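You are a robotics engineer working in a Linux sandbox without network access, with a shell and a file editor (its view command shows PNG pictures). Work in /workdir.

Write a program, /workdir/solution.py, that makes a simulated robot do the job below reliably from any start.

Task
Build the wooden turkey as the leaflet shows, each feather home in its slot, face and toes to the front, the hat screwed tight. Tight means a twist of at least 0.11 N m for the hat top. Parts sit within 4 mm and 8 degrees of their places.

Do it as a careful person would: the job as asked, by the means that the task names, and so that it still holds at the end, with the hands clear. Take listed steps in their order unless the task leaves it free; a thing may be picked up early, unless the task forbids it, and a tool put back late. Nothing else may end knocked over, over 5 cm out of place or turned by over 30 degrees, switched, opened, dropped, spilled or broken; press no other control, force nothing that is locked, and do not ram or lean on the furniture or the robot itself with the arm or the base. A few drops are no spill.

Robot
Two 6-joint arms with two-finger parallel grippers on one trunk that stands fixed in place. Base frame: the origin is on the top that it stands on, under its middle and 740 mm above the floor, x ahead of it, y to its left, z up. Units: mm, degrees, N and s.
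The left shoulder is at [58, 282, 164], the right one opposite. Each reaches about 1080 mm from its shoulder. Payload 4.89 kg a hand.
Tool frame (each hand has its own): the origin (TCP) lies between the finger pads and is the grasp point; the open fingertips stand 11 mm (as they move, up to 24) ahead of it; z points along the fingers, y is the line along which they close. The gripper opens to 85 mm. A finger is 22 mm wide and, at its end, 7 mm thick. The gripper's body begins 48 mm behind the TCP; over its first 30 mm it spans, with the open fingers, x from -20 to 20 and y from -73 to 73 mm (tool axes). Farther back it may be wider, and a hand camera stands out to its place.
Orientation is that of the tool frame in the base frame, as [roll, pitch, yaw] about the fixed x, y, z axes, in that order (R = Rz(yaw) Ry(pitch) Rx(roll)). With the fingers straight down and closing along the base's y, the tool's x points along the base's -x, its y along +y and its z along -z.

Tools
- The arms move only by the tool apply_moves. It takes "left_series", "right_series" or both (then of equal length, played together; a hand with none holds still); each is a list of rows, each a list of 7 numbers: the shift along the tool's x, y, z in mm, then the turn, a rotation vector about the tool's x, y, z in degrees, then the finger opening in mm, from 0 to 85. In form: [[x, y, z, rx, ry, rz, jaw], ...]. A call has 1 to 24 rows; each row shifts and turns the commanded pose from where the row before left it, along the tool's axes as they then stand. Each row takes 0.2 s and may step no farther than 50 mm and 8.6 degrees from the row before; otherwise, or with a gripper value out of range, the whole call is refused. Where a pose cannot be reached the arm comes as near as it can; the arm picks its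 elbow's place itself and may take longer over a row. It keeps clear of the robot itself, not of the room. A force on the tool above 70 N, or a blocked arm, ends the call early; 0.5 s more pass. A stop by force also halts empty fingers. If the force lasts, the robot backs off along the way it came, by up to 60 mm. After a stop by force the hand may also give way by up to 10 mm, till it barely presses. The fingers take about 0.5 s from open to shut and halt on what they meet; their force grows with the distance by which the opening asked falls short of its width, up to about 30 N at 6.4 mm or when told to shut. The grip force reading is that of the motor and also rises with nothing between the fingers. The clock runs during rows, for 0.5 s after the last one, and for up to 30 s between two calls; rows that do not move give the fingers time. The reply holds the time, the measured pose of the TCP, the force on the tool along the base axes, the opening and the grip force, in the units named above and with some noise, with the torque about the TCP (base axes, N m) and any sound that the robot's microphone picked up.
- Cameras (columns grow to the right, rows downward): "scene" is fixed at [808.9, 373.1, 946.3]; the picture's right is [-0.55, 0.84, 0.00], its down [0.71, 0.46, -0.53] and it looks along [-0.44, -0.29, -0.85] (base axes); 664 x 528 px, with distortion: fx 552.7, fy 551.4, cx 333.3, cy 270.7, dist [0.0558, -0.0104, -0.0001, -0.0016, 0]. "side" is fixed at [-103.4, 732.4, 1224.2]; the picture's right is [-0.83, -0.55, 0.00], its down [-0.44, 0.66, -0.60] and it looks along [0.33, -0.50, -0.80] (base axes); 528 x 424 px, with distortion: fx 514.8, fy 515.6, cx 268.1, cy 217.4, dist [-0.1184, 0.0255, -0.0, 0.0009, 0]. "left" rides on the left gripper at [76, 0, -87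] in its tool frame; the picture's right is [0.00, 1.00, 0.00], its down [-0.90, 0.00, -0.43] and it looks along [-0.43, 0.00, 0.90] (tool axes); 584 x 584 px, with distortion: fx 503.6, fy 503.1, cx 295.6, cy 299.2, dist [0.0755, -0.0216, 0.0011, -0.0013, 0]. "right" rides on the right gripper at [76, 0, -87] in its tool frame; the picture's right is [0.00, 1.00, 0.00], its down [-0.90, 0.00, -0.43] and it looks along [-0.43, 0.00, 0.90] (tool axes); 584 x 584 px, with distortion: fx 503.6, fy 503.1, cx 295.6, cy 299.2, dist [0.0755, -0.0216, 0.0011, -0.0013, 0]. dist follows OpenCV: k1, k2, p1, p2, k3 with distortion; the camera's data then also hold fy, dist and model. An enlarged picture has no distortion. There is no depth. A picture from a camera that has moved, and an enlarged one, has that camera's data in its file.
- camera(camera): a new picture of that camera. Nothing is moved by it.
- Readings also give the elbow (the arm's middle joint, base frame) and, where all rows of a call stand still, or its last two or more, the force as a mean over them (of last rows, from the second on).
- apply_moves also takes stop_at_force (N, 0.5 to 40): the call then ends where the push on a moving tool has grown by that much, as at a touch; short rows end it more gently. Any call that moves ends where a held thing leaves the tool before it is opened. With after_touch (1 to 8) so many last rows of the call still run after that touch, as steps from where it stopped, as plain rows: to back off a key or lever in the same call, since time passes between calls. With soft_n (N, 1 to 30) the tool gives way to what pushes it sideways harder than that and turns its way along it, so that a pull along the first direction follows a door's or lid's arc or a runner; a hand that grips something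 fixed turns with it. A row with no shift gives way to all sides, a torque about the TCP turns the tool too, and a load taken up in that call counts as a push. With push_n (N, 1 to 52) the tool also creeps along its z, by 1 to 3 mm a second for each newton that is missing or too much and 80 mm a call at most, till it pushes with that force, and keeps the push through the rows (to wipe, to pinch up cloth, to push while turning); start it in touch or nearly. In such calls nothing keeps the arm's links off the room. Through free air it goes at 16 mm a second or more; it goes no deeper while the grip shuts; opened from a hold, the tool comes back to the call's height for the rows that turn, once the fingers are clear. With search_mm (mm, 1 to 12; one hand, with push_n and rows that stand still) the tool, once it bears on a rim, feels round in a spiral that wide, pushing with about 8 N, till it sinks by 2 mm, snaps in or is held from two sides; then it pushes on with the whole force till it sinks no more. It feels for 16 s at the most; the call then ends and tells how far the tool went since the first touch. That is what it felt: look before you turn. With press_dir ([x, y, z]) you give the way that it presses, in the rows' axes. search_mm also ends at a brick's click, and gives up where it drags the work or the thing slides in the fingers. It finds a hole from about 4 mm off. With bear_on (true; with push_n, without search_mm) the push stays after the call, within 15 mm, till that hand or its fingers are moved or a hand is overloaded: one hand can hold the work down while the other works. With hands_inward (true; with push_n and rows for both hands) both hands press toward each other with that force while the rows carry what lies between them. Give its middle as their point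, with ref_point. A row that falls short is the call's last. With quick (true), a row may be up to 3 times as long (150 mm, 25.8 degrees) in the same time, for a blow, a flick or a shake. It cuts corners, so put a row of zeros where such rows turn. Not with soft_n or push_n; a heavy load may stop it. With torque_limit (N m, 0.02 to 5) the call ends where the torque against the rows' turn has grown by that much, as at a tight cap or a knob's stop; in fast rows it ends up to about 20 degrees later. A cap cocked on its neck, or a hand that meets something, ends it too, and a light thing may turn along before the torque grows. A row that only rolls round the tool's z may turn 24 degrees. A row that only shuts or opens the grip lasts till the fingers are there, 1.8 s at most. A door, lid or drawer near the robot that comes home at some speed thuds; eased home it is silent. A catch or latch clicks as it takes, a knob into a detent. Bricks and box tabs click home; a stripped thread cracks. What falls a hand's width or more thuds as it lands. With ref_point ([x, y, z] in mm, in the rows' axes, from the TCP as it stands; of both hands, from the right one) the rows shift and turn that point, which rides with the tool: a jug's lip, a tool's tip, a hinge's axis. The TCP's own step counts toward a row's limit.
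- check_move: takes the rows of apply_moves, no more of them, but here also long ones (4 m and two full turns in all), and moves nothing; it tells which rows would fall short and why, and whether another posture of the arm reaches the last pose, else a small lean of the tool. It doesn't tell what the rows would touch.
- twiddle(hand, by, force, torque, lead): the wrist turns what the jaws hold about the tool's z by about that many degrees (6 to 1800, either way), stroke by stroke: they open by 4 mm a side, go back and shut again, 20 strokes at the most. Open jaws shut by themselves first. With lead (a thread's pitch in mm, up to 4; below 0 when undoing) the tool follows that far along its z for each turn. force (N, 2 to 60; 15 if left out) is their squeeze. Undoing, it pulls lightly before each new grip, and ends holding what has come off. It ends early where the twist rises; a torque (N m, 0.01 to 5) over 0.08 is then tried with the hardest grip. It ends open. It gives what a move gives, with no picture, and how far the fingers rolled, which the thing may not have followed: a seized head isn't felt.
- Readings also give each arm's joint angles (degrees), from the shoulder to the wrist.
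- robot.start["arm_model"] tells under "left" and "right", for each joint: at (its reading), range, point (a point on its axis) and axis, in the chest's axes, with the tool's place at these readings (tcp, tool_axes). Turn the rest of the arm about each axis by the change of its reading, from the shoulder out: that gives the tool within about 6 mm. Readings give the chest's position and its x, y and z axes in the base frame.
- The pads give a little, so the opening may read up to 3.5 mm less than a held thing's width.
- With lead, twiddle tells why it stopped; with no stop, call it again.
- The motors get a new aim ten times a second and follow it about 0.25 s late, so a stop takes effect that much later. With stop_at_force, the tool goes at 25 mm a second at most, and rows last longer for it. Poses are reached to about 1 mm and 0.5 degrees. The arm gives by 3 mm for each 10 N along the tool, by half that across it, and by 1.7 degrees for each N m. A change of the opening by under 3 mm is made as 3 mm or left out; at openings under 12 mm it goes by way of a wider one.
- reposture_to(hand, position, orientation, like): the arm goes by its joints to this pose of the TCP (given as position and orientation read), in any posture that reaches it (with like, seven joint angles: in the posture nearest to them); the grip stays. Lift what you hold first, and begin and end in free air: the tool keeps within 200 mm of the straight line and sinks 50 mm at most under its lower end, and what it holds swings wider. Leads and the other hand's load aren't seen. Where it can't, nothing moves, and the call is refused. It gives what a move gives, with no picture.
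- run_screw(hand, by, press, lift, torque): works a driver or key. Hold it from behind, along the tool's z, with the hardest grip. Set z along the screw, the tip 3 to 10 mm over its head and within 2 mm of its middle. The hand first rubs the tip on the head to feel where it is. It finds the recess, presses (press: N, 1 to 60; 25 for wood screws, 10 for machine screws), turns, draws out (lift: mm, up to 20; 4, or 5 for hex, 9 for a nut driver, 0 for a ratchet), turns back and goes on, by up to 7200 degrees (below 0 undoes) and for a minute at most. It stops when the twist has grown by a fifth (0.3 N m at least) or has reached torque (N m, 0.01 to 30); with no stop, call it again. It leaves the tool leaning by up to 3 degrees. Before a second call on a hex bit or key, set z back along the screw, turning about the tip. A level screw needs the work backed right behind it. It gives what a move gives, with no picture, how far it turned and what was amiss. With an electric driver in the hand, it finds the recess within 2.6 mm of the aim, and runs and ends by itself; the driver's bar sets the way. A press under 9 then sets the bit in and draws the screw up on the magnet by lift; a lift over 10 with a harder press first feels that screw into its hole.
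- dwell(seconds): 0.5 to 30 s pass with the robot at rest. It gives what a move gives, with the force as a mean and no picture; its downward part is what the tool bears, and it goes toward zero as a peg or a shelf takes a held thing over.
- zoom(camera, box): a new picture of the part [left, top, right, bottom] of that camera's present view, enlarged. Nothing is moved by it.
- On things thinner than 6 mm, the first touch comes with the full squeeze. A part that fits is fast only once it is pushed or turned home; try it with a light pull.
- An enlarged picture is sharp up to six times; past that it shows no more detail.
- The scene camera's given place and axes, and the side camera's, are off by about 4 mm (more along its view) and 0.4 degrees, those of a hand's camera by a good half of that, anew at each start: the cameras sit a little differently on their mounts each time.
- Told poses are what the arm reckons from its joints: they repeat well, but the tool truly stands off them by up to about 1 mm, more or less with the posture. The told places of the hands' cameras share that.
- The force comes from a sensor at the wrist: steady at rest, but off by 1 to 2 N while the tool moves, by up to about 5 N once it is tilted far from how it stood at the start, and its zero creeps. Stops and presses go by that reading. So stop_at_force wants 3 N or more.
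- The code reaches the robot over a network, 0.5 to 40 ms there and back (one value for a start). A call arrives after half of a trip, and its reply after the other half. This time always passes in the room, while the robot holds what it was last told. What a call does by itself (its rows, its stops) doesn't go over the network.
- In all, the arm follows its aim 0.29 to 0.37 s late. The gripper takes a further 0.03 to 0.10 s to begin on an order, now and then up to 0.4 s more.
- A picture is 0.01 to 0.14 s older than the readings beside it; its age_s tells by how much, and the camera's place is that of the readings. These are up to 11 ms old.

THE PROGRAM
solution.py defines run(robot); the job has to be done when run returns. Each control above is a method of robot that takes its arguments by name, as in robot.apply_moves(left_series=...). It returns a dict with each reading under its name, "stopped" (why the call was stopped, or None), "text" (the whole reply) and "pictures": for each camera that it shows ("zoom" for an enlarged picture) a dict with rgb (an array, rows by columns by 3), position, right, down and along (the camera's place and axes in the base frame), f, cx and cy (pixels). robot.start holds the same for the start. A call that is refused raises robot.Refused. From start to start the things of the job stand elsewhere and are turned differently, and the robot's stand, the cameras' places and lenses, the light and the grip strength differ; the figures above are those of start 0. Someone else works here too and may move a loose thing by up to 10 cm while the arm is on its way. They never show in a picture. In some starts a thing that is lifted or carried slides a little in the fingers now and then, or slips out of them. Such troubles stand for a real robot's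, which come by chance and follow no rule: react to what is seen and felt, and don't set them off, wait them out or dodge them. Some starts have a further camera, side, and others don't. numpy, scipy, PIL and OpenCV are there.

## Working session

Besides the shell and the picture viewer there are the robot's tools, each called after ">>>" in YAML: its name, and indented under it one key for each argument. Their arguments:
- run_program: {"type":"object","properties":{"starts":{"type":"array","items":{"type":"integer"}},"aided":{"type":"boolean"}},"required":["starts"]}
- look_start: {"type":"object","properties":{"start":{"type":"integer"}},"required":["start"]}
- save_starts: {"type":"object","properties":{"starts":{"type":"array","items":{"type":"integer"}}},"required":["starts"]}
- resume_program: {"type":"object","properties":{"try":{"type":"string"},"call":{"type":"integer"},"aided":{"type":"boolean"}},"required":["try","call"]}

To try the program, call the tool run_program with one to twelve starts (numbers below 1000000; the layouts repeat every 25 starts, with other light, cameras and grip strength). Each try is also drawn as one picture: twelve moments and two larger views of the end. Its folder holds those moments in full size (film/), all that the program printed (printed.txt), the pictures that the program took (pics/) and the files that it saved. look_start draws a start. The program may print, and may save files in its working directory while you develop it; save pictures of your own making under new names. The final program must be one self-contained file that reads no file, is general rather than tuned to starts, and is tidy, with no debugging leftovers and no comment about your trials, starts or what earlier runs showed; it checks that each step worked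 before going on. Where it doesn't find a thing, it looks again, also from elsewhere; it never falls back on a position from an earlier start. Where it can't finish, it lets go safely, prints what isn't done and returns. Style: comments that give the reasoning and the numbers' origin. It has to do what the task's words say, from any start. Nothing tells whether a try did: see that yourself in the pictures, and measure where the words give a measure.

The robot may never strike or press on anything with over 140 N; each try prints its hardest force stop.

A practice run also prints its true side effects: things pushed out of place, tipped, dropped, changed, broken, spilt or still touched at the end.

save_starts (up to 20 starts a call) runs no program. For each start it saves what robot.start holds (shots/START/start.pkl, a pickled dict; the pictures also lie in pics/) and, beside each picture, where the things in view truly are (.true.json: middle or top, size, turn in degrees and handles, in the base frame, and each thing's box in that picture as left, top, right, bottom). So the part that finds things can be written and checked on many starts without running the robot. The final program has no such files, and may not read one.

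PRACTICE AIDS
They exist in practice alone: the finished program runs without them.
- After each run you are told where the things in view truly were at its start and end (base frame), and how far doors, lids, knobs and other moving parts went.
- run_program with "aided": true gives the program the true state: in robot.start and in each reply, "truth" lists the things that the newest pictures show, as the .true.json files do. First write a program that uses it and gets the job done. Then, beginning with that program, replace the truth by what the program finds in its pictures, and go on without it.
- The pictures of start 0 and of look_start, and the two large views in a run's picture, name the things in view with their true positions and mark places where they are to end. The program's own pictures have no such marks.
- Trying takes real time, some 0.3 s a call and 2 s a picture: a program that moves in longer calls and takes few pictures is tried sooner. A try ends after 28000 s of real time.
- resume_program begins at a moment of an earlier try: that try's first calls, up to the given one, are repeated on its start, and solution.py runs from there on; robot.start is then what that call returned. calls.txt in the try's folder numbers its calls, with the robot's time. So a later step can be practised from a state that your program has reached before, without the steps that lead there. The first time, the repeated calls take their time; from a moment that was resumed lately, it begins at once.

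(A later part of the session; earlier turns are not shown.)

```bash
cd /workdir && cat src/i_scene.py src/j_plan.py
```

```text
# ---------------------------------------------------------------- where things are

FOUND = 0.2  # a search's least score, edges times colours
SURE = 0.33  # from this score on, no second look is needed
STEADY = 0.42  # a thing that has slid along one of its sides may score nearly this at its old place
GONE = 0.1  # under this score, a thing is not where it was
NUDGE = 130.0  # someone may move a thing by 100 mm


@dataclass(eq=False)
class Thing:
    kind: Kind
    local: np.ndarray = None  # its pose in its carrier's frame; None while it is lost
    carrier: object = None  # a rack, the stand or an arm; None stands for the table
    built: str = None  # the name of its seat, once it sits in the turkey
    missing: bool = False  # it is not where it was last seen, or has not been seen yet

    @property
    def pose(self):
        return self.local if self.carrier is None else self.carrier.pose @ self.local

    @property
    def base(self):
        """The thing on the table that it moves with."""
        return self.carrier.base if isinstance(self.carrier, Thing) else self

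    @property
    def middle(self):
        return apply(self.pose, self.kind.shape.middle)

    @property
    def corners(self):
        return apply(self.pose, np.vstack(self.kind.shape.corners))

    @property
    def out(self):
        """The way in which it can be lifted."""
        return self.pose[:3, 2] if self.carrier else Z

    def put(self, pose, carrier=None):
        self.carrier, self.missing = carrier, False
        self.local = pose if carrier is None else inv(carrier.pose) @ pose


class Scene:
    """The things on the table, as last seen."""

    def __init__(self):
        self.stand, self.cards = Thing(STAND), [Thing(COLOUR_CARD), Thing(LEAFLET)]
        self.racks = [Thing(LONG_RACK), Thing(SHORT_RACK)]
        self.parts = {kind: Thing(kind) for kind in (FEET, BODY, WINGS, HEAD, BRIM, HAT, COLLAR)}
        self.feathers = [Thing(kind, shift(*place, RACK_FLOOR), rack) for rack in self.racks
                         for kind, place in zip(FAN[rack.kind], RACK_PLACES[rack.kind])]
        # Large things come first: once found, they keep their colours from being taken for small ones.
        self.loose = [self.stand, *self.racks, *self.cards, *self.parts.values()]
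        self.things = self.loose + self.feathers
        self.votes = {}  # for each feather, how much it has looked like each colour
        self.region = TABLE
        self.dice = np.random.default_rng(0)
        for thing in self.loose:
            thing.missing = True

    def known(self, but=()):
        return [thing for thing in self.things if thing.base.local is not None and thing not in but]

    def obstacles(self, but=()):
        return [(thing.kind.bulk or thing.kind.shape, thing.pose) for thing in self.known(but)]

    def screens(self, but=()):
        return [(thing.kind.shape, thing.pose) for thing in self.known(but)]

    def riders(self, thing):
        return [rider for rider in self.things if rider.carrier is thing]

    def whole(self, thing):
        """The shape of a thing with all that it carries."""
        solids = [apply(rider.local, solid) for rider in self.riders(thing) for solid in rider.kind.shape.corners]
        return Shape(thing.kind.shape.corners + solids, thing.kind.shape.marks, 4.0) if solids else thing.kind.shape

    def search(self, thing, views, region, rests=(np.eye(4),), most=4):
        region = np.clip(region, *self.region)
        but = [thing, *self.riders(thing)]
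        screens = self.screens(but) + [(card.kind.bulk, card.pose) for card in self.known(but) if card in self.cards]
        return search(thing.kind, self.whole(thing), views, screens, region, rests, most)

    def scored(self, thing, fit, views):
        """The fit with a match that takes in the colours; shade from the hand makes these the weaker sign."""
        screens, total, count = self.screens([thing]), 0.0, 0.15
        for view, (colour, points) in product(views, thing.kind.patches):
            places = apply(fit.pose, points)
            seen = view.sees(places, screens)
            total += np.mean(likeness(view.tints(view.project(places)[0]), colour) * seen)
            count += seen.mean()
        return replace(fit, match=fit.match * fit.count / (fit.count + 15) * math.sqrt(total / count))

    def refit(self, thing, pose, views):
        """Fits a thing on the table at about that pose."""
        shape, screens = thing.kind.shape, self.screens([thing])
        pose = settled(shape, pose)
        fit = fit_on_table(shape, pose, views, screens, 3.0)
        if fit.match < 0.6:
            slid = slide_onto_edges(shape, pose, views, screens, 12.0)
            fit = best_of([fit, fit_on_table(shape, slid, views, screens, 3.0)])
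        if thing.kind.period == 1 and pose[2, 2] > 0.99:  # a round thing shows no turn
            fit.pose[:3, :3] = thing.pose[:3, :3]
        return self.scored(thing, fit, views)

    def follow(self, thing, views):
        """Updates a thing on the table, also if it has been moved. Tells whether the views show it."""
        fit = self.refit(thing, thing.pose, views)
        if fit.match < STEADY:
            moved = self.search(thing, views, thing.middle[:2] + [[-NUDGE], [NUDGE]], [rest_of(thing.pose)])
            moved = self.refit(thing, moved.pose, views) if moved.match > FOUND else moved
            fit = moved if moved.match > 1.15 * fit.match else fit
        if fit.match > FOUND:
            thing.put(settled(thing.kind.shape, fit.pose))
        return fit.match > FOUND

    def shows_well(self, thing, view):
        """Whether most of a thing lies open to the view, and at least 40 pixels wide."""
        return (view.sees(apply(thing.pose, thing.kind.patches[0][1]), self.screens([thing])).mean() > 0.7
                and view.f * thing.kind.shape.radius > 20 * view.project(thing.middle)[1])

    def strays(self, view, but):
        """The things on the table that the view should show plainly, and does not."""
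        return [thing for thing in self.known([*but, *self.cards])
                if thing.carrier is None and not thing.missing and self.shows_well(thing, view)
                and self.refit(thing, thing.pose, [view]).match < GONE]

    def in_seat(self, thing, starts, views):
        """The best fit of a thing that sits in a hole or on the post, at one of the poses starts."""
        screens = self.screens([thing])
        fits = [fit_pose(thing.kind.shape, start, views, [0.7, 0.7, 3, 1.5, 1.5, 4], screens) for start in starts]
        return best_of(self.scored(thing, fit, views) for fit in fits)

    def sort_feathers(self, rack, views):
        """Shares out the colours that a rack holds among its feathers, by how these have looked."""
        feathers = self.riders(rack)
        if not feathers:
            return
        kinds = [feather.kind for feather in feathers]
        for feather in feathers:
            points = apply(feather.pose, feather.kind.patches[0][1])
            votes = self.votes.setdefault(feather, dict.fromkeys(COLOURS, 0.0))
            for view in views:
                pixels, depths = view.project(points)
                weight = view.sees(points, self.screens([feather])) * view.f / depths
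                for colour in votes:
                    votes[colour] += likeness(view.tints(pixels), colour) @ weight
        table = np.array([[self.votes[feather][kind.colour] for kind in kinds] for feather in feathers])
        for row, column in zip(*linear_sum_assignment(table / (table.sum(1, keepdims=True) + 1), maximize=True)):
            feathers[row].kind = kinds[column]


def rest_of(pose):
    """How a thing lies, without its place on the table."""
    return shift(-pose[0, 3], -pose[1, 3]) @ pose


def settled(shape, pose):
    """The pose without the little lean and lift that a fit leaves."""
    if pose[2, 2] > 0.999:
        pose = on_table(*pose[:2, 3], yaw_of(pose))
    return shift(z=-apply(pose, np.vstack(shape.corners))[:, 2].min()) @ pose


# ---------------------------------------------------------------- choosing grips

HOVER = 100.0  # from this far above its grip, a thing is in the middle of the hand's picture
LET_GO = 6  # by this much the fingers open to let go of a thing in its seat
STAND_OFF = 50.0  # from this far, the camera sees a seat past the thing that is to go there


@dataclass(eq=False)
class Grip:
    tool: np.ndarray  # the tool's pose in the thing's frame
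    width: float
    cost: float


def grips_at(point, width, past, yaws, cost=0.0, tilts=range(-180, 180, 15)):
    """Grips from the top, turned by yaws and then tilted about the line along which the fingers close.

    The fingertips reach past the point by so many mm."""
    return [Grip(shift(*point) @ turn(z=yaw) @ turn(y=tilt) @ DOWN @ shift(z=past - finger_reach(width)),
                 width, cost + (tilt / 42) ** 2) for yaw in yaws for tilt in tilts]


@lru_cache(None)
def grips_of(kind):
    if kind in FEATHERS:
        width, _, top = kind.shape.high
        # With the short grip, the gripper's knuckles stay above the row of feathers behind.
        # A grip by the edges leaves more ways for the wrist, but does not set the faces straight.
        return (grips_at((0, 0, top - 14), 8, 14, (0, 180)) + grips_at((0, 0, top - 6), 8, 6, (0, 180), 0.5, (0,))
                + grips_at((0, 0, QUILL + 0.71 * (top - QUILL)), 2 * width, 6, (90, 270), 3.0))
    all_round = range(0, 360, 30)
    return {
        # Heel and inner toes give three points of contact; the sides give only two.
        FEET: grips_at((0, -12, 6), 56.5, 5, (0, 180)) + grips_at((0, -29, 6), 57.5, 5, (90, 270), 0.5),
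        BODY: grips_at((0, 0, 28), 58, 10, all_round),
        WINGS: grips_at((0, 0, 44), 28, 7, (0, 180)) + grips_at((0, 0, 38), 78, 10, (90, 270), 2.0),
        COLLAR: grips_at((0, 0, 9), 32, 7, all_round),
        # The fingers keep away from the beak and the eyes.
        HEAD: grips_at((0, 0, 18), 42, 8, (65, 90, 115, 245, 270, 295))
        + grips_at((0, 0, 18), 42, 8, (45, 135, 225, 315), 3.0),
        BRIM: grips_at((0, 0, 5), 52, 3.5, all_round),
        HAT: grips_at((0, 0, 8), 32, 4, all_round)}[kind]


def grips_on(thing):
    """The grips that come from above and close sideways, lifted as far as the table asks."""
    pose, grips = thing.pose, []
    for grip in grips_of(thing.kind):
        tool = pose @ grip.tool
        if abs(tool[2, 1]) < 0.3 and tool[2, 2] < -0.45:
            lift = max(0.0, 0.8 - apply(tool, np.vstack(pad_solids(grip.width)))[:, 2].min())
            lean = math.degrees(math.acos(min(-tool[2, 2], 1)))
            grips.append(replace(grip, tool=inv(pose) @ shift(z=lift) @ tool, cost=grip.cost + (lean / 42) ** 2))
    return grips


@dataclass(eq=False)
class Seat:
    """A place for a thing, which goes in by sinking along the z of pose."""
    kind: Kind
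    carrier: Thing  # None stands for the table
    pose: np.ndarray  # of the thing when it is home, in the carrier's frame
    rims: tuple = (0.0,)  # how far out of home it may catch on its way in, the farthest first
    spare: float = 0.0  # how far out of home it may be let go
    name: str = None  # only the turkey's seats have one

    @property
    def entry(self):
        return self.rims[0]

    @property
    def screwed(self):
        return self.name is not None and self.kind is HAT

    def turns(self):
        """The ways in which the thing fits this seat."""
        return [replace(self, pose=self.pose @ turn(z=yaw)) for yaw in range(0, 360, max(self.kind.period, 30))]

    def at(self, height):
        return self.carrier.pose @ self.pose @ shift(z=height) if self.carrier else shift(z=height) @ self.pose

    @property
    def out(self):
        return (self.at(1) - self.at(0))[:3, 3]

    def height_of(self, pose):
        return (pose - self.at(0))[:3, 3] @ self.out


def turkey(stand):
    """The leaflet's steps in their order; each is a list of seats."""
    steps = []
    for rack, row in ((LONG_RACK, BACK_ROW), (SHORT_RACK, FRONT_ROW)):
        kinds = FAN[rack]
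        angles = 18 * (np.arange(len(kinds)) - (len(kinds) - 1) / 2)
        # From the outside in, so that the camera has room on the inner side.
        steps.append([Seat(kinds[index], stand, slot_pose(row, angles[index]) @ shift(z=-SLOT_DEPTH), (SLOT_DEPTH,),
                           name=f"{kinds[index].name} in slot {index + 1}")
                      for index in np.argsort(-abs(angles), kind="stable")])
    height = BASE_TOP
    for kind, hole, rise in ((FEET, 0, 10), (BODY, 0, 56), (WINGS, 40, 8), (COLLAR, 0, 14), (HEAD, 0, 36),
                             (BRIM, 0, 8), (HAT, 0, 0)):
        rims = tuple(top - height for top in (STUD_TOP, SHOULDER_TOP) if top > height)
        # The gripper's palm cannot follow far down the post. A part may slide the rest of its way
        # once the post is 12 mm up its hole.
        spare = 0.0 if kind is HAT else rims[-1] - 12
        steps.append([Seat(kind, stand, shift(0, POST_Y, height - hole), rims, spare, kind.name)])
        height += rise
    return steps


@dataclass(eq=False)
class Plan:
    arm: Arm
    thing: Thing
    grip: Grip
    seat: Seat
    cost: float
    opening: int = OPEN  # on the way to the grip


def postures_for(hand, poses):
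    postures = [inverse(hand, pose) for pose in poses]
    return None if any(posture is None for posture in postures) else np.array(postures)


def strain(postures):
    """A cost for postures near the joints' ends, where a small correction may not be possible."""
    return np.sum(np.maximum(0, 1 - np.minimum(postures - JOINT_LOW, JOINT_HIGH - postures).min(0) / 12) ** 2) * 4


def way_to_grip(thing, grip):
    """Tool poses from the grip out to where the hand hovers."""
    tool = thing.pose @ grip.tool
    return [shift(*height * thing.out) @ tool for height in np.linspace(0, HOVER, 11)]


def heights_to(seat):
    """How far out of its home a thing is on its way there: finely where it may be let go."""
    top = seat.entry + STAND_OFF
    return np.r_[np.arange(top, seat.spare + 3, -8), np.linspace(seat.spare, 0, 1 + math.ceil(seat.spare / 4))]


def postures_at(hand, seat, tool):
    """The postures in and before a seat, with the tool so in the thing's frame; None if there are none."""
    poses = [seat.at(height) @ tool for height in (seat.spare, seat.entry + STAND_OFF)]
    postures = postures_for(hand, poses) if poses[0][2, 2] < -0.15 else None
    # For screwing, the tool has to stand upright, and the wrist needs room for strokes of 130 degrees.
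    if postures is not None and seat.screwed and (poses[0][2, 2] > -0.998 or abs(postures[0, 5]) > 70):
        return None
    return postures


class Planner:
    """Finds out which arm can take a thing to a seat, and how.

    Costs are blurred by up to whim, so that a new try need not repeat one that went wrong."""

    def __init__(self, scene, arms, whim=0.0):
        self.scene, self.arms = scene, arms
        self.luck = lru_cache(None)(lambda *key: whim * scene.dice.random())
        self.room = lru_cache(None)(lambda hand, *but: Room(hand, scene.obstacles(but)))
        self.parked = {}
        for hand in HANDS:
            free = self.room(hand).slack(PARKED, gripper_lumps(OPEN, 12)) > 5
            self.parked[hand] = robot_balls(hand, np.array(PARKED)[free])[0]

    def slack(self, room, poses, *openings):
        """The slack at each pose of a way, with the other arm parked where it hinders least."""
        postures = [inverse(room.hand, pose) for pose in poses]
        postures = np.array(list(takewhile(lambda posture: posture is not None, postures)))
        slack = np.full(len(poses), -np.inf)
        if len(postures):
            balls = robot_balls(room.hand, postures[[0, -1]])[0].reshape(-1, 4)
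            apart = ball_gap(balls, self.parked[other(room.hand)]).max(initial=-1) - SELF_MARGIN
            slack[:len(postures)] = np.min([room.slack(postures, gripper_lumps(opening, 4)) for opening in openings],
                                           0, initial=apart)
        return slack

    def opening_for(self, hand, thing, grip):
        """The opening with which the fingers get to the grip, and their slack; None if none does."""
        poses = way_to_grip(thing, grip)
        for extra in (20, 12, 7):
            opening = min(round(grip.width + extra), OPEN)
            if all(self.slack(self.room(hand), some, opening).min() >= AT_WORK for some in (poses[:1], poses)):
                return opening, self.slack(self.room(hand, thing), poses[1:4], opening).min()
        return None

    def release_height(self, hand, thing, tool, width, seat, least=AT_WORK):
        """How near home the gripper can bring the thing, and its slack so far; None if not near enough."""
        heights, room = heights_to(seat), self.room(hand, thing)
        openings = round(width), min(round(width + LET_GO), OPEN)
        poses = [seat.at(height) @ tool for height in heights]
        last = np.argmax(heights <= seat.spare)
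        if self.slack(room, poses[last:last + 1], *openings)[0] < least:
            return None
        slack = np.minimum.accumulate(self.slack(room, poses, *openings))
        return (heights[max(np.sum(slack >= AT_WORK) - 1, last)], slack[last]) if slack[last] >= least else None

    def best(self, things, seats):
        """The cheapest plan that takes one of the things to one of the seats, or None."""
        plans = []
        for thing in things:
            for grip, arm in product(grips_on(thing), self.arms):
                pick = postures_for(arm.hand, way_to_grip(thing, grip)[::10])
                for seat in seats if pick is not None else ():
                    place = postures_at(arm.hand, seat, grip.tool)
                    if place is not None:
                        way = travel(pick[1] - arm.joints) + travel(place[1] - pick[1])
                        cost = grip.cost + strain(pick) + strain(place) + way / 2000 + self.luck(arm) + self.luck(grip)
                        plans.append(Plan(arm, thing, grip, seat, cost))
        good, openings = [], {}
        for plan in sorted(plans, key=lambda plan: plan.cost):
            if len(good) > 7 or any(plan.cost > earlier.cost for earlier in good):
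                break
            hand, grip = plan.arm.hand, plan.grip
            if (hand, grip) not in openings:
                openings[hand, grip] = self.opening_for(hand, plan.thing, grip)
            opening = openings[hand, grip]
            release = opening and self.release_height(hand, plan.thing, grip.tool, grip.width, plan.seat)
            if release:
                plan.opening = opening[0]
                plan.cost += min(release[0] / 20, 1) + 2 / opening[1] + 1 / release[1]
                good.append(plan)
        return min(good, key=lambda plan: plan.cost, default=None)

    def seat_for_load(self, arm, seats):
        """The nearest of the seats that the thing in the hand can go to as it is held, or None."""
        tool, options = inv(arm.load.local), []
        for seat in seats:
            place = postures_at(arm.hand, seat, tool)
            if place is not None:
                options.append((strain(place) + travel(place[1] - arm.joints) / 2000 + self.luck(seat), seat))
        for _, seat in sorted(options, key=lambda option: option[0]):
            if self.release_height(arm.hand, arm.load, tool, arm.load_width, seat, least=0.0):
                return seat
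        return None

    def stops_for(self, thing, rest=np.eye(4)):
        """Places at which a thing can wait, each with its turns: free rack holes, or spots on the table."""
        scene = self.scene
        if thing.kind in FEATHERS:
            holes = [Seat(thing.kind, rack, shift(*place, RACK_FLOOR), (RACK_TOP - RACK_FLOOR,))
                     for rack in scene.racks for place in RACK_PLACES[rack.kind]]
            return [hole.turns() for hole in holes if all(
                gap(hole.pose, rider.local)[0] > 15 for rider in scene.riders(hole.carrier) if rider is not thing)]
        spots = table_grid(scene.region + [[90], [-90]], 35, 10).reshape(-1, 3)
        room = np.min([shape.distance(apply(inv(pose), spots)) for shape, pose in scene.obstacles([thing])]
                      + [off_robot(spots)], 0)
        # Best is a roomy spot that both arms reach well.
        merit = np.minimum(room, 110) - np.linalg.norm(spots[:, :2] - (380, 0), axis=1) / 8
        stops = []
        while len(stops) < 6 and np.any(room > thing.kind.shape.radius + 25):
            spot = spots[np.argmax(np.where(room > thing.kind.shape.radius + 25, merit, -np.inf))]
            room[np.linalg.norm(spots - spot, axis=1) < 130] = 0
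            stops.append([Seat(thing.kind, None, on_table(*spot[:2], yaw) @ rest) for yaw in range(0, 360, 45)])
        return stops

    def by_way_of(self, thing, seats):
        """A plan that sets a thing down where it can be taken on to one of the seats, or None."""
        for stop in self.stops_for(thing):
            useful = [seat for seat in stop if self.best([Thing(thing.kind, seat.pose, seat.carrier)], seats)]
            plan = self.best([thing], useful)
            if plan:
                return plan
        # A part that stands on its head is first laid on its side.
        for rest in thing.kind.rests if thing.pose[2, 2] < -0.5 else ():
            for stop in self.stops_for(thing, rest) if abs(rest[2, 2]) < 0.5 else ():
                plan = self.best([thing], stop)
                if plan:
                    return plan
        return None
```

```bash
cd /workdir && cat src/d_things.py src/d_z_robot.py src/a_head.py
```

```text
# ---------------------------------------------------------------- the kit
# All sizes were measured in enlarged pictures of the parts.

BASE_TOP, HUB_RADIUS, POST_Y, SHOULDER_TOP, STUD_TOP = 20.0, 70.0, -43.0, 142.0, 163.0
BACK_ROW, FRONT_ROW = 63.0, 27.0
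QUILL, SLOT_DEPTH = 31.0, 22.0
RACK_TOP, RACK_FLOOR = 25.0, 7.0
HOLE = 10.8  # the square holes; the post is 10 mm wide


def slot_pose(row, angle):
    """A slot's mouth in the stand's frame (x across, y to the back); its z points out of it."""
    return shift(0, row, BASE_TOP) @ turn(y=angle) @ shift(z=HUB_RADIUS)


def stand_shape():
    base = np.vstack([block((-110, 110), (-90, 90), (1.5, BASE_TOP - 1.5)),
                      block((-108.5, 108.5), (-88.5, 88.5), (0, BASE_TOP))])
    arc = [slot_pose(0, angle)[[0, 2], 3] for angle in range(-90, 91, 5)]
    post = block((-5, 5), (POST_Y - 5, POST_Y + 5), (BASE_TOP, SHOULDER_TOP))
    stud = lathed([(2.9, SHOULDER_TOP), (2.9, STUD_TOP - 1), (1.9, STUD_TOP)], 12) + [0, POST_Y, 0]
    slots = [opening(slot_pose(row, angle) @ shift(z=-0.1), 10.4, 8.4)
             for row, last in ((BACK_ROW, 54), (FRONT_ROW, 45)) for angle in range(-last, last + 1, 18)]
    return Shape([base, slab(arc, 1, (13, 77)), post, stud], slots, pitch=3.0)


def feather_shape(length, width):
    """Its origin is the quill's tip, z runs up the feather and y through it."""
    blade = [(5 + (width / 2 - 5) * wide if wide > 0 else 2, QUILL + (length - QUILL) * up)
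             for up, wide in ((0.16, 0.32), (0.4, 0.71), (0.55, 0.91), (0.71, 1), (0.81, 0.96),
                              (0.9, 0.68), (0.97, 0.27), (1, 0))]
    quill = [(3.5, 0), (5, 1.5), (5, QUILL)]
    return Shape([slab(mirrored(half), 1, (-4, 4)) for half in (blade + quill[2:], quill)])


def rack_shape(length, places):
    holes = [opening(shift(x, y, RACK_TOP), 11, 9) for x, y in places]
    return Shape([block((-length / 2, length / 2), (-52, 52), (0, RACK_TOP))], holes, pitch=3.0)


def square_holes(height, under=0.0):
    return [opening(shift(z=height), HOLE, HOLE), opening(shift(z=under) @ turn(x=180), HOLE, HOLE)]


# The parts for the post have their origin on the hole's axis in their lowest face, and
# their front toward -y, as they sit on the stand.

def feet_shape():
    pieces = [mirrored([(20, 16), (27, -12), (27.3, -16)])]
    for side in (-1, 1):
        pieces += [[(side * x, y) for x, y in piece] for piece in (
            [(12, -16), (27.3, -16), (28.3, -28), (10.5, -29)], [(23, -28), (28.3, -28), (28.8, -36.5)],
            [(16, -28.7), (23, -28.3), (20, -42.5)], [(10.5, -29), (16, -28.7), (9.2, -39.5)])]
    return Shape([slab(piece, 2, (0, 10)) for piece in pieces], square_holes(10), pitch=1.5)


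def wings_shape():
    outline = mirrored([(14, 48), (24, 36), (27, 20), (20, 0)])
    plates = [slab(outline, 0, (side * 31, side * 39)) for side in (-1, 1)]
    return Shape([block((-31, 31), (-14, 14), (40, 48))] + plates, square_holes(48, 40))


def head_shape():
    beak = apply(shift(0, -18, 17) @ turn(x=90), lathed([(5.7, 0), (0.6, 15)], 8))
    eyes = [apply(shift(side * 7.7, -18, 26) @ turn(x=90), lathed([(4.4, -0.5), (4.4, 1.5), (2.5, 3.3)], 8))
            for side in (-1, 1)]
    return Shape([lathed(barrel(21, 12, 36)), beak] + eyes, square_holes(36), pitch=1.5)


def on_card(spots):
    """Points of a card's print (to the right of its middle, up from its foot); it leans by 30."""
    return np.array([(up / 2, -right, 2 + 0.866 * up) for right, up in spots])


def card_shape(width, height):
    face = on_card([(right, up) for right in (-width / 2, width / 2) for up in (0, height)])
    return Shape([np.vstack([face, face + [2, 0, -1]])], pitch=6.0)


# Colours are logarithms relative to the grey table top: brightness, red over green and green
# over blue. They are means over many pictures, in which the table stands for white.
COLOURS = {
    "oak": (-0.68, 0.40, 0.54), "pine": (-0.50, 0.23, 0.37), "brown": (-0.79, 0.29, 0.20),
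    "dark brown": (-0.90, 0.18, 0.11), "black": (-1.08, 0.01, -0.02), "white": (0.08, 0.03, 0.03),
    "hole": (-1.2, 0.03, 0.05), "beak": (-0.45, 0.16, 0.62), "feet": (-0.54, 0.65, 0.65),
    "paper": (0.12, 0.02, 0.03), "printed oak": (-1.0, 0.37, 0.31), "printed pine": (-0.25, 0.19, 0.22),
    "red": (-0.65, 0.90, 0.08), "orange": (-0.41, 0.62, 0.58), "yellow": (-0.30, 0.20, 1.03),
    "green": (-0.62, -0.42, 0.48), "purple": (-0.55, 0.35, -0.53), "cream": (0.08, 0.05, 0.12),
    "blue": (-0.57, -0.28, -0.47)}


@dataclass(eq=False)
class Kind:
    """What a thing looks like."""
    name: str
    shape: Shape
    patches: list  # (colour, points that show it); the first one leads the search
    blob: tuple  # radii of a disc that this colour fills and of a ring that it leaves free
    period: int = 360  # it looks the same again after this turn about its z
    bulk: Shape = None  # the room that it takes, where that differs from its shape
    falls: tuple = (np.eye(4),)  # the turns in which it may come to lie on the table

    @property
    def rests(self):
        corners = np.vstack(self.shape.corners)
        return [shift(z=-apply(fall, corners)[:, 2].min()) @ fall for fall in self.falls]

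    @property
    def colour(self):
        return self.patches[0][0]


def plain_kind(name, shape, colour, blob, period=360, extra=()):
    return Kind(name, shape, [(colour, shape.inner_points())] + list(extra), blob, period)


def card_kind(name, width, height, patches, blob):
    shape = card_shape(width, height)
    margin = [(side * (width / 2 - 5), up) for side in (-1, 1) for up in range(15, height, 30)]
    foot = block((0, 0.62 * height), (-width / 2, width / 2), (0, 3))  # under its struts
    return Kind(name, shape, [(colour, on_card(spots)) for colour, spots in patches + [("paper", margin)]],
                blob, bulk=Shape([np.vstack([shape.corners[0], foot])], pitch=50.0))


LONG_PLACES = [(x, -32) for x in (-84, -28, 28, 84)] + [(x, 32) for x in (-56, 0, 56)]
SHORT_PLACES = [(x, -32) for x in (-60, -12, 36)] + [(x, 32) for x in (-36, 12, 60)]
LONG_SHAPE, SHORT_SHAPE = feather_shape(135, 36), feather_shape(88, 28)

STAND = plain_kind("stand", stand_shape(), "oak", (75, 150))
LONG_RACK = plain_kind("long rack", rack_shape(212, LONG_PLACES), "pine", (50, 120))
SHORT_RACK = plain_kind("short rack", rack_shape(164, SHORT_PLACES), "pine", (50, 100), 180)
LEAFLET = card_kind("leaflet", 420, 305, [
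    ("printed oak", [(right, up) for right in (126, 138, 172, 182) for up in (23, 35, 46)]),
    ("printed oak", [(-180, 203), (-150, 197), (-125, 207), (-140, 228), (20, 26), (60, 20), (80, 30)]),
    ("printed pine", [(-185, 105), (-120, 110), (-130, 122), (-90, 105), (20, 105)])], (16, 50))
COLOUR_CARD = card_kind("colour card", 300, 225, [
    ("oak", [(-45, 18), (45, 18), (0, 15), (0, 35), (0, 62), (-30, 48), (30, 48)]),
    ("red", [(-110, 98), (110, 98), (-97, 88), (97, 88)]), ("green", [(0, 145), (0, 165)]),
    ("yellow", [(-44, 152), (44, 152)]), ("blue", [(-15, 115), (15, 115)])], (20, 75))

FEET = plain_kind("feet", feet_shape(), "feet", (20, 42))
BODY = plain_kind("body", Shape([lathed(barrel(29, 18, 56))], square_holes(56)), "brown", (23, 40), 90)
WINGS = plain_kind("wings", wings_shape(), "dark brown", (22, 55), 180)
COLLAR = Kind("collar", Shape([lathed([(14.4, 0), (16, 2), (16, 12), (14.4, 14)])], square_holes(14), 1.5),
              [("hole", ring(2, 14, 4)), ("white", ring(11, 14, 12))], (4, 11), 90)
HEAD = plain_kind("head", head_shape(), "brown", (16, 31),
                  extra=[("beak", np.array([(0, -24, 17), (0, -27, 17)]))])
BRIM = plain_kind("brim", Shape([lathed([(26, 0), (26, 8)])], [(ring(4.3, 8, 12), Z), (ring(4.3, 0, 12), -Z)]),
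                  "black", (22, 33), 1)
HAT = Kind("hat", Shape([lathed([(16, 0), (16, 9.7), (13.6, 26.8), (12.6, 27.8)])], pitch=1.5),
           [("black", lathed([(9, 16), (9, 24), (3, 22)], 8))], (11, 25), 1)
ON_SIDE, ON_HEAD = turn(x=90), turn(x=180)
BODY.falls += (ON_SIDE,)
COLLAR.falls += (ON_SIDE,)
WINGS.falls += ON_HEAD, turn(y=90), turn(x=71)  # 71: on the plates' lower edges
HEAD.falls += ON_HEAD, *(ON_SIDE @ turn(z=roll) for roll in range(50, 311, 37))  # it rolls till its beak touches
HAT.falls += ON_HEAD, ON_SIDE
RACK_PLACES = {LONG_RACK: LONG_PLACES, SHORT_RACK: SHORT_PLACES}


def fan(size, shape, colours):
    # A feather has some 3 mm of play at its top, so the gripper may brush it.
    core = Shape([solid * [0.85, 0.1, 0.965] for solid in shape.corners], pitch=50.0)
    kinds = {colour: Kind(f"{size} {colour} feather", shape, [(colour, shape.inner_points())], (11, 42), 180,
                          core, (ON_SIDE,)) for colour in colours}
    return [kinds[colour] for colour in colours]


# Each rack's feathers from one end of their row to the other, as the colour card shows them.
FAN = {LONG_RACK: fan("long", LONG_SHAPE, ("red", "orange", "yellow", "green", "yellow", "orange", "red")),
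       SHORT_RACK: fan("short", SHORT_SHAPE, ("purple", "cream", "blue", "blue", "cream", "purple"))}
FEATHERS = FAN[LONG_RACK] + FAN[SHORT_RACK]


# ---------------------------------------------------------------- the robot's own bulk

def finger_reach(opening):
    """How far the fingertips stand ahead of the TCP: they swing on links 57.5 mm long."""
    return math.sqrt(57.5 ** 2 - (opening / 2 - 5.5) ** 2) - 33


def pad_solids(opening):
    tip = finger_reach(opening)
    half = [(6 + 5 * math.cos(a), tip - 5 + 5 * math.sin(a)) for a in np.radians([0, 30, 60, 90])]
    outline = mirrored(half + [(11, tip - 37.4)])
    return [slab(outline, 1, (side * opening / 2, side * (opening / 2 + 6.5))) for side in (-1, 1)]


def pads_shape(opening):
    """The pads as the hand's own camera sees them, with the seams of their 1.5 mm of rubber."""
    seams = [(block((11,), (side * (opening / 2 + 1.5),), finger_reach(opening) - np.array([5, 37.4])), X)
             for side in (-1, 1)]
    return Shape(pad_solids(opening), seams, 0.7)


def link(a, b, radius):
    """The outline of a bar between two pins."""
    return np.vstack([ring(radius, 0, 8)[:, :2] + pin for pin in (a, b)])


FINGER_SOLIDS = 12  # so many of the gripper's solids are its fingers; they come first


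@lru_cache(None)
def gripper_solids(opening):
    """The gripper in the tool frame; the linkage was measured in pictures of one hand by the other."""
    pad, tip = opening / 2, finger_reach(opening)
    swing = math.radians(40) - math.asin((pad - 5.5) / 57.5)
    crank = np.array([30.6, -83.5]) + 31.7 * np.array([math.cos(swing - 0.12), math.sin(swing - 0.12)])
    knuckle, heel = (pad + 7.5, tip - 44.5), (pad + 25.5, tip - 51)
    finger = [([(pad + 6, tip - 6), (pad + 10.5, tip - 6), (pad + 13.5, tip - 12), (pad + 14, tip - 44),
                (pad + 2, tip - 44)], 7.5),
              (link(knuckle, heel, 6.2), 13.5), (link(knuckle, (13.2, -77.5), 6), 19),
              (link(heel, crank, 6.2), 13.5), (link(crank, (30.6, -83.5), 7), 13.5)]
    solids = pad_solids(opening) + [slab(np.multiply(outline, (side, 1)), 0, (-half, half))
                                    for outline, half in finger for side in (-1, 1)]
    palm = np.vstack([block((-19, 19), (-15, 15), (-48, -48)), block((-20, 20), (-37, 37), (-78, -78))])
    housing = np.vstack([block((-20, 20), (-37, 37), (-78, -78)), lathed([(40, -96), (40, -150)], 12)])
    camera = apply(shift(*CAMERA_AT) @ turn(y=-CAMERA_LEAN), block((-16, 16), (-16, 16), (-32, 1)))
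    return solids + [palm, housing, camera, block((30, 82), (-12, 12), (-128, -104)),
                     block((-59, -30), (-18, 18), (-129, -84))]


def surface_points(solids, pitch):
    """Points over the faces of convex solids, about one in each cell of a grid with that pitch."""
    points = []
    for solid in solids:
        for a, b, c in solid[ConvexHull(solid).simplices]:
            count = math.ceil(max(np.linalg.norm([a - b, b - c, c - a], axis=1)) / pitch * 1.5)
            i, j = np.tril_indices(count + 1)
            points.append(a + np.outer(i / count, b - a) + np.outer(j / count, c - b))
    points = np.vstack(solids + points)  # the corners come first, so they are kept
    return points[np.unique(np.floor(points / pitch), axis=0, return_index=True)[1]]


LUMP = 24
NO_LUMPS = np.zeros((0, LUMP, 3))


def lumped(points):
    """The points in compact groups of equal size, which can be ruled out as a whole: (groups, LUMP, 3)."""
    if len(points) <= LUMP:
        return np.resize(points, (1, LUMP, 3))
    points = points[np.argsort(points[:, np.ptp(points, axis=0).argmax()])]
    half = LUMP * math.ceil(len(points) / LUMP / 2)
    return np.vstack([lumped(points[:half]), lumped(points[half:])])


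@lru_cache(None)
def gripper_lumps(opening, pitch):
    """The gripper's surface: the fingers at that pitch, and the rest more coarsely."""
    solids = gripper_solids(opening)
    return np.vstack([lumped(surface_points(solids[:FINGER_SOLIDS], pitch)),
                      lumped(surface_points(solids[FINGER_SOLIDS:], max(pitch, 8)))])


def with_radii(middles, radii):
    """Balls as (x, y, z, radius)."""
    return np.concatenate([middles, np.broadcast_to(radii, middles.shape[:-1])[..., None]], -1)


def beads(a, b, radius, count):
    """Balls in a row from a to b, for any number of postures."""
    share = np.arange(count)[:, None] / (count - 1)
    return with_radii(np.asarray(a)[..., None, :] * (1 - share) + np.asarray(b)[..., None, :] * share, radius)


def arm_balls(hand, joints):
    """Balls that hold the arm from its shoulder to its flange, (n, balls, 4), and the tool's poses."""
    points, tools = forward(hand, joints)
    base, shoulder, elbow, inner_elbow, wrist_1, wrist_2, wrist_3, tcp = points.transpose(1, 0, 2)
    side, down, ahead = unit(shoulder - base), unit(wrist_3 - wrist_2), tools[:, :3, 2]
    return np.concatenate([
        beads(base, shoulder + 18 * side, 66, 5), beads(shoulder, elbow, 54, 12)[:, 1:],
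        beads(elbow + 18 * side, inner_elbow, 63, 5), beads(inner_elbow, wrist_1, 45, 12)[:, 1:],
        beads(wrist_1 - 22 * side, wrist_2, 45, 5), beads(wrist_2 - 25 * down, wrist_3, 45, 5),
        beads(wrist_3 - 25 * ahead, tcp - 135 * ahead, 45, 5)], 1), tools


ELBOW_BALL, WRIST_BALL, HAND_BALL = 16, 32, 47  # where each begins in the row of balls
# By check_move's answers, the robot keeps this far off itself, and farther off its shoulders and elbows.
SELF_MARGIN = 5.0
PADDING = np.outer([12] * 5 + [8] * 8 + [25] * 8 + [0] * 26, [0, 0, 0, 1])


def hand_balls(tools):
    """Balls that hold the open gripper and its camera, for keeping off the robot itself."""
    local = np.array([(0, 0, -100, 58), (0, 40, -55, 42), (0, -40, -55, 42), (0, 40, -5, 26),
                      (0, -40, -5, 26), (0, 0, 0, 28), (80, 0, -103, 30)], float)
    return with_radii(placed(tools, local[:, :3]), local[:, 3])


# The mast between the arms with its foot, clamp and head, and the arms' pedestals.
MAST = np.vstack([beads((0, 0, 10), (0, 0, 55), 52, 3), beads((-90, 0, 95), (48, 0, 95), 34, 9),
                  beads((-5, 0, 105), (-205, 0, 900), 19, 40), [(-150, 0, 880, 100)]])
PEDESTALS = {hand: beads(BASE * (1, side, 0), BASE * (1, side, 0.75), 72, 4)
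             for hand, side in zip(HANDS, (1, -1))}
"""Builds the wooden turkey."""
import math
from contextlib import suppress
from dataclasses import dataclass, replace
from functools import lru_cache
from itertools import chain, product, takewhile

import cv2
import numpy as np
from scipy.optimize import linear_sum_assignment
from scipy.sparse.csgraph import dijkstra
from scipy.spatial import ConvexHull
from scipy.spatial.transform import Rotation


# ---------------------------------------------------------------- poses
# A pose is a 4 x 4 matrix; lengths are in mm and angles in degrees.

X, Y, Z = np.eye(3)


def shift(x=0.0, y=0.0, z=0.0):
    pose = np.eye(4)
    pose[:3, 3] = x, y, z
    return pose


def turn(x=0.0, y=0.0, z=0.0):
    """The turn by a rotation vector."""
    pose = np.eye(4)
    pose[:3, :3] = cv2.Rodrigues(np.radians([float(x), float(y), float(z)]))[0]
    return pose


def inv(pose):
    out = np.eye(4)
    out[:3, :3] = pose[:3, :3].T
    out[:3, 3] = -pose[:3, :3].T @ pose[:3, 3]
    return out


def apply(pose, points):
    return np.asarray(points, float) @ pose[:3, :3].T + pose[:3, 3]


def placed(poses, points):
    """The points under each of n poses: (n, points, 3)."""
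    return np.asarray(points, float) @ poses[:, :3, :3].transpose(0, 2, 1) + poses[:, None, :3, 3]


def step_between(a, b):
    """Shift and rotation vector that lead from pose a to pose b, in a's axes."""
    rel = inv(a) @ b
    return np.r_[rel[:3, 3], Rotation.from_matrix(rel[:3, :3]).as_rotvec(degrees=True)]


def stepped(step):
    return shift(*step[:3]) @ turn(*step[3:])


def gap(a, b):
    """Distance and angle between two poses."""
    step = step_between(a, b)
    return np.linalg.norm(step[:3]), np.linalg.norm(step[3:])


def on_table(x, y, yaw=0.0, z=0.0):
    return shift(x, y, z) @ turn(z=yaw)


def yaw_of(pose):
    return math.degrees(math.atan2(pose[1, 0], pose[0, 0]))


def unit(v):
    v = np.asarray(v, float)
    return v / np.maximum(np.linalg.norm(v, axis=-1, keepdims=True), 1e-9)


DOWN = turn(y=180)  # the tool with its fingers straight down
```

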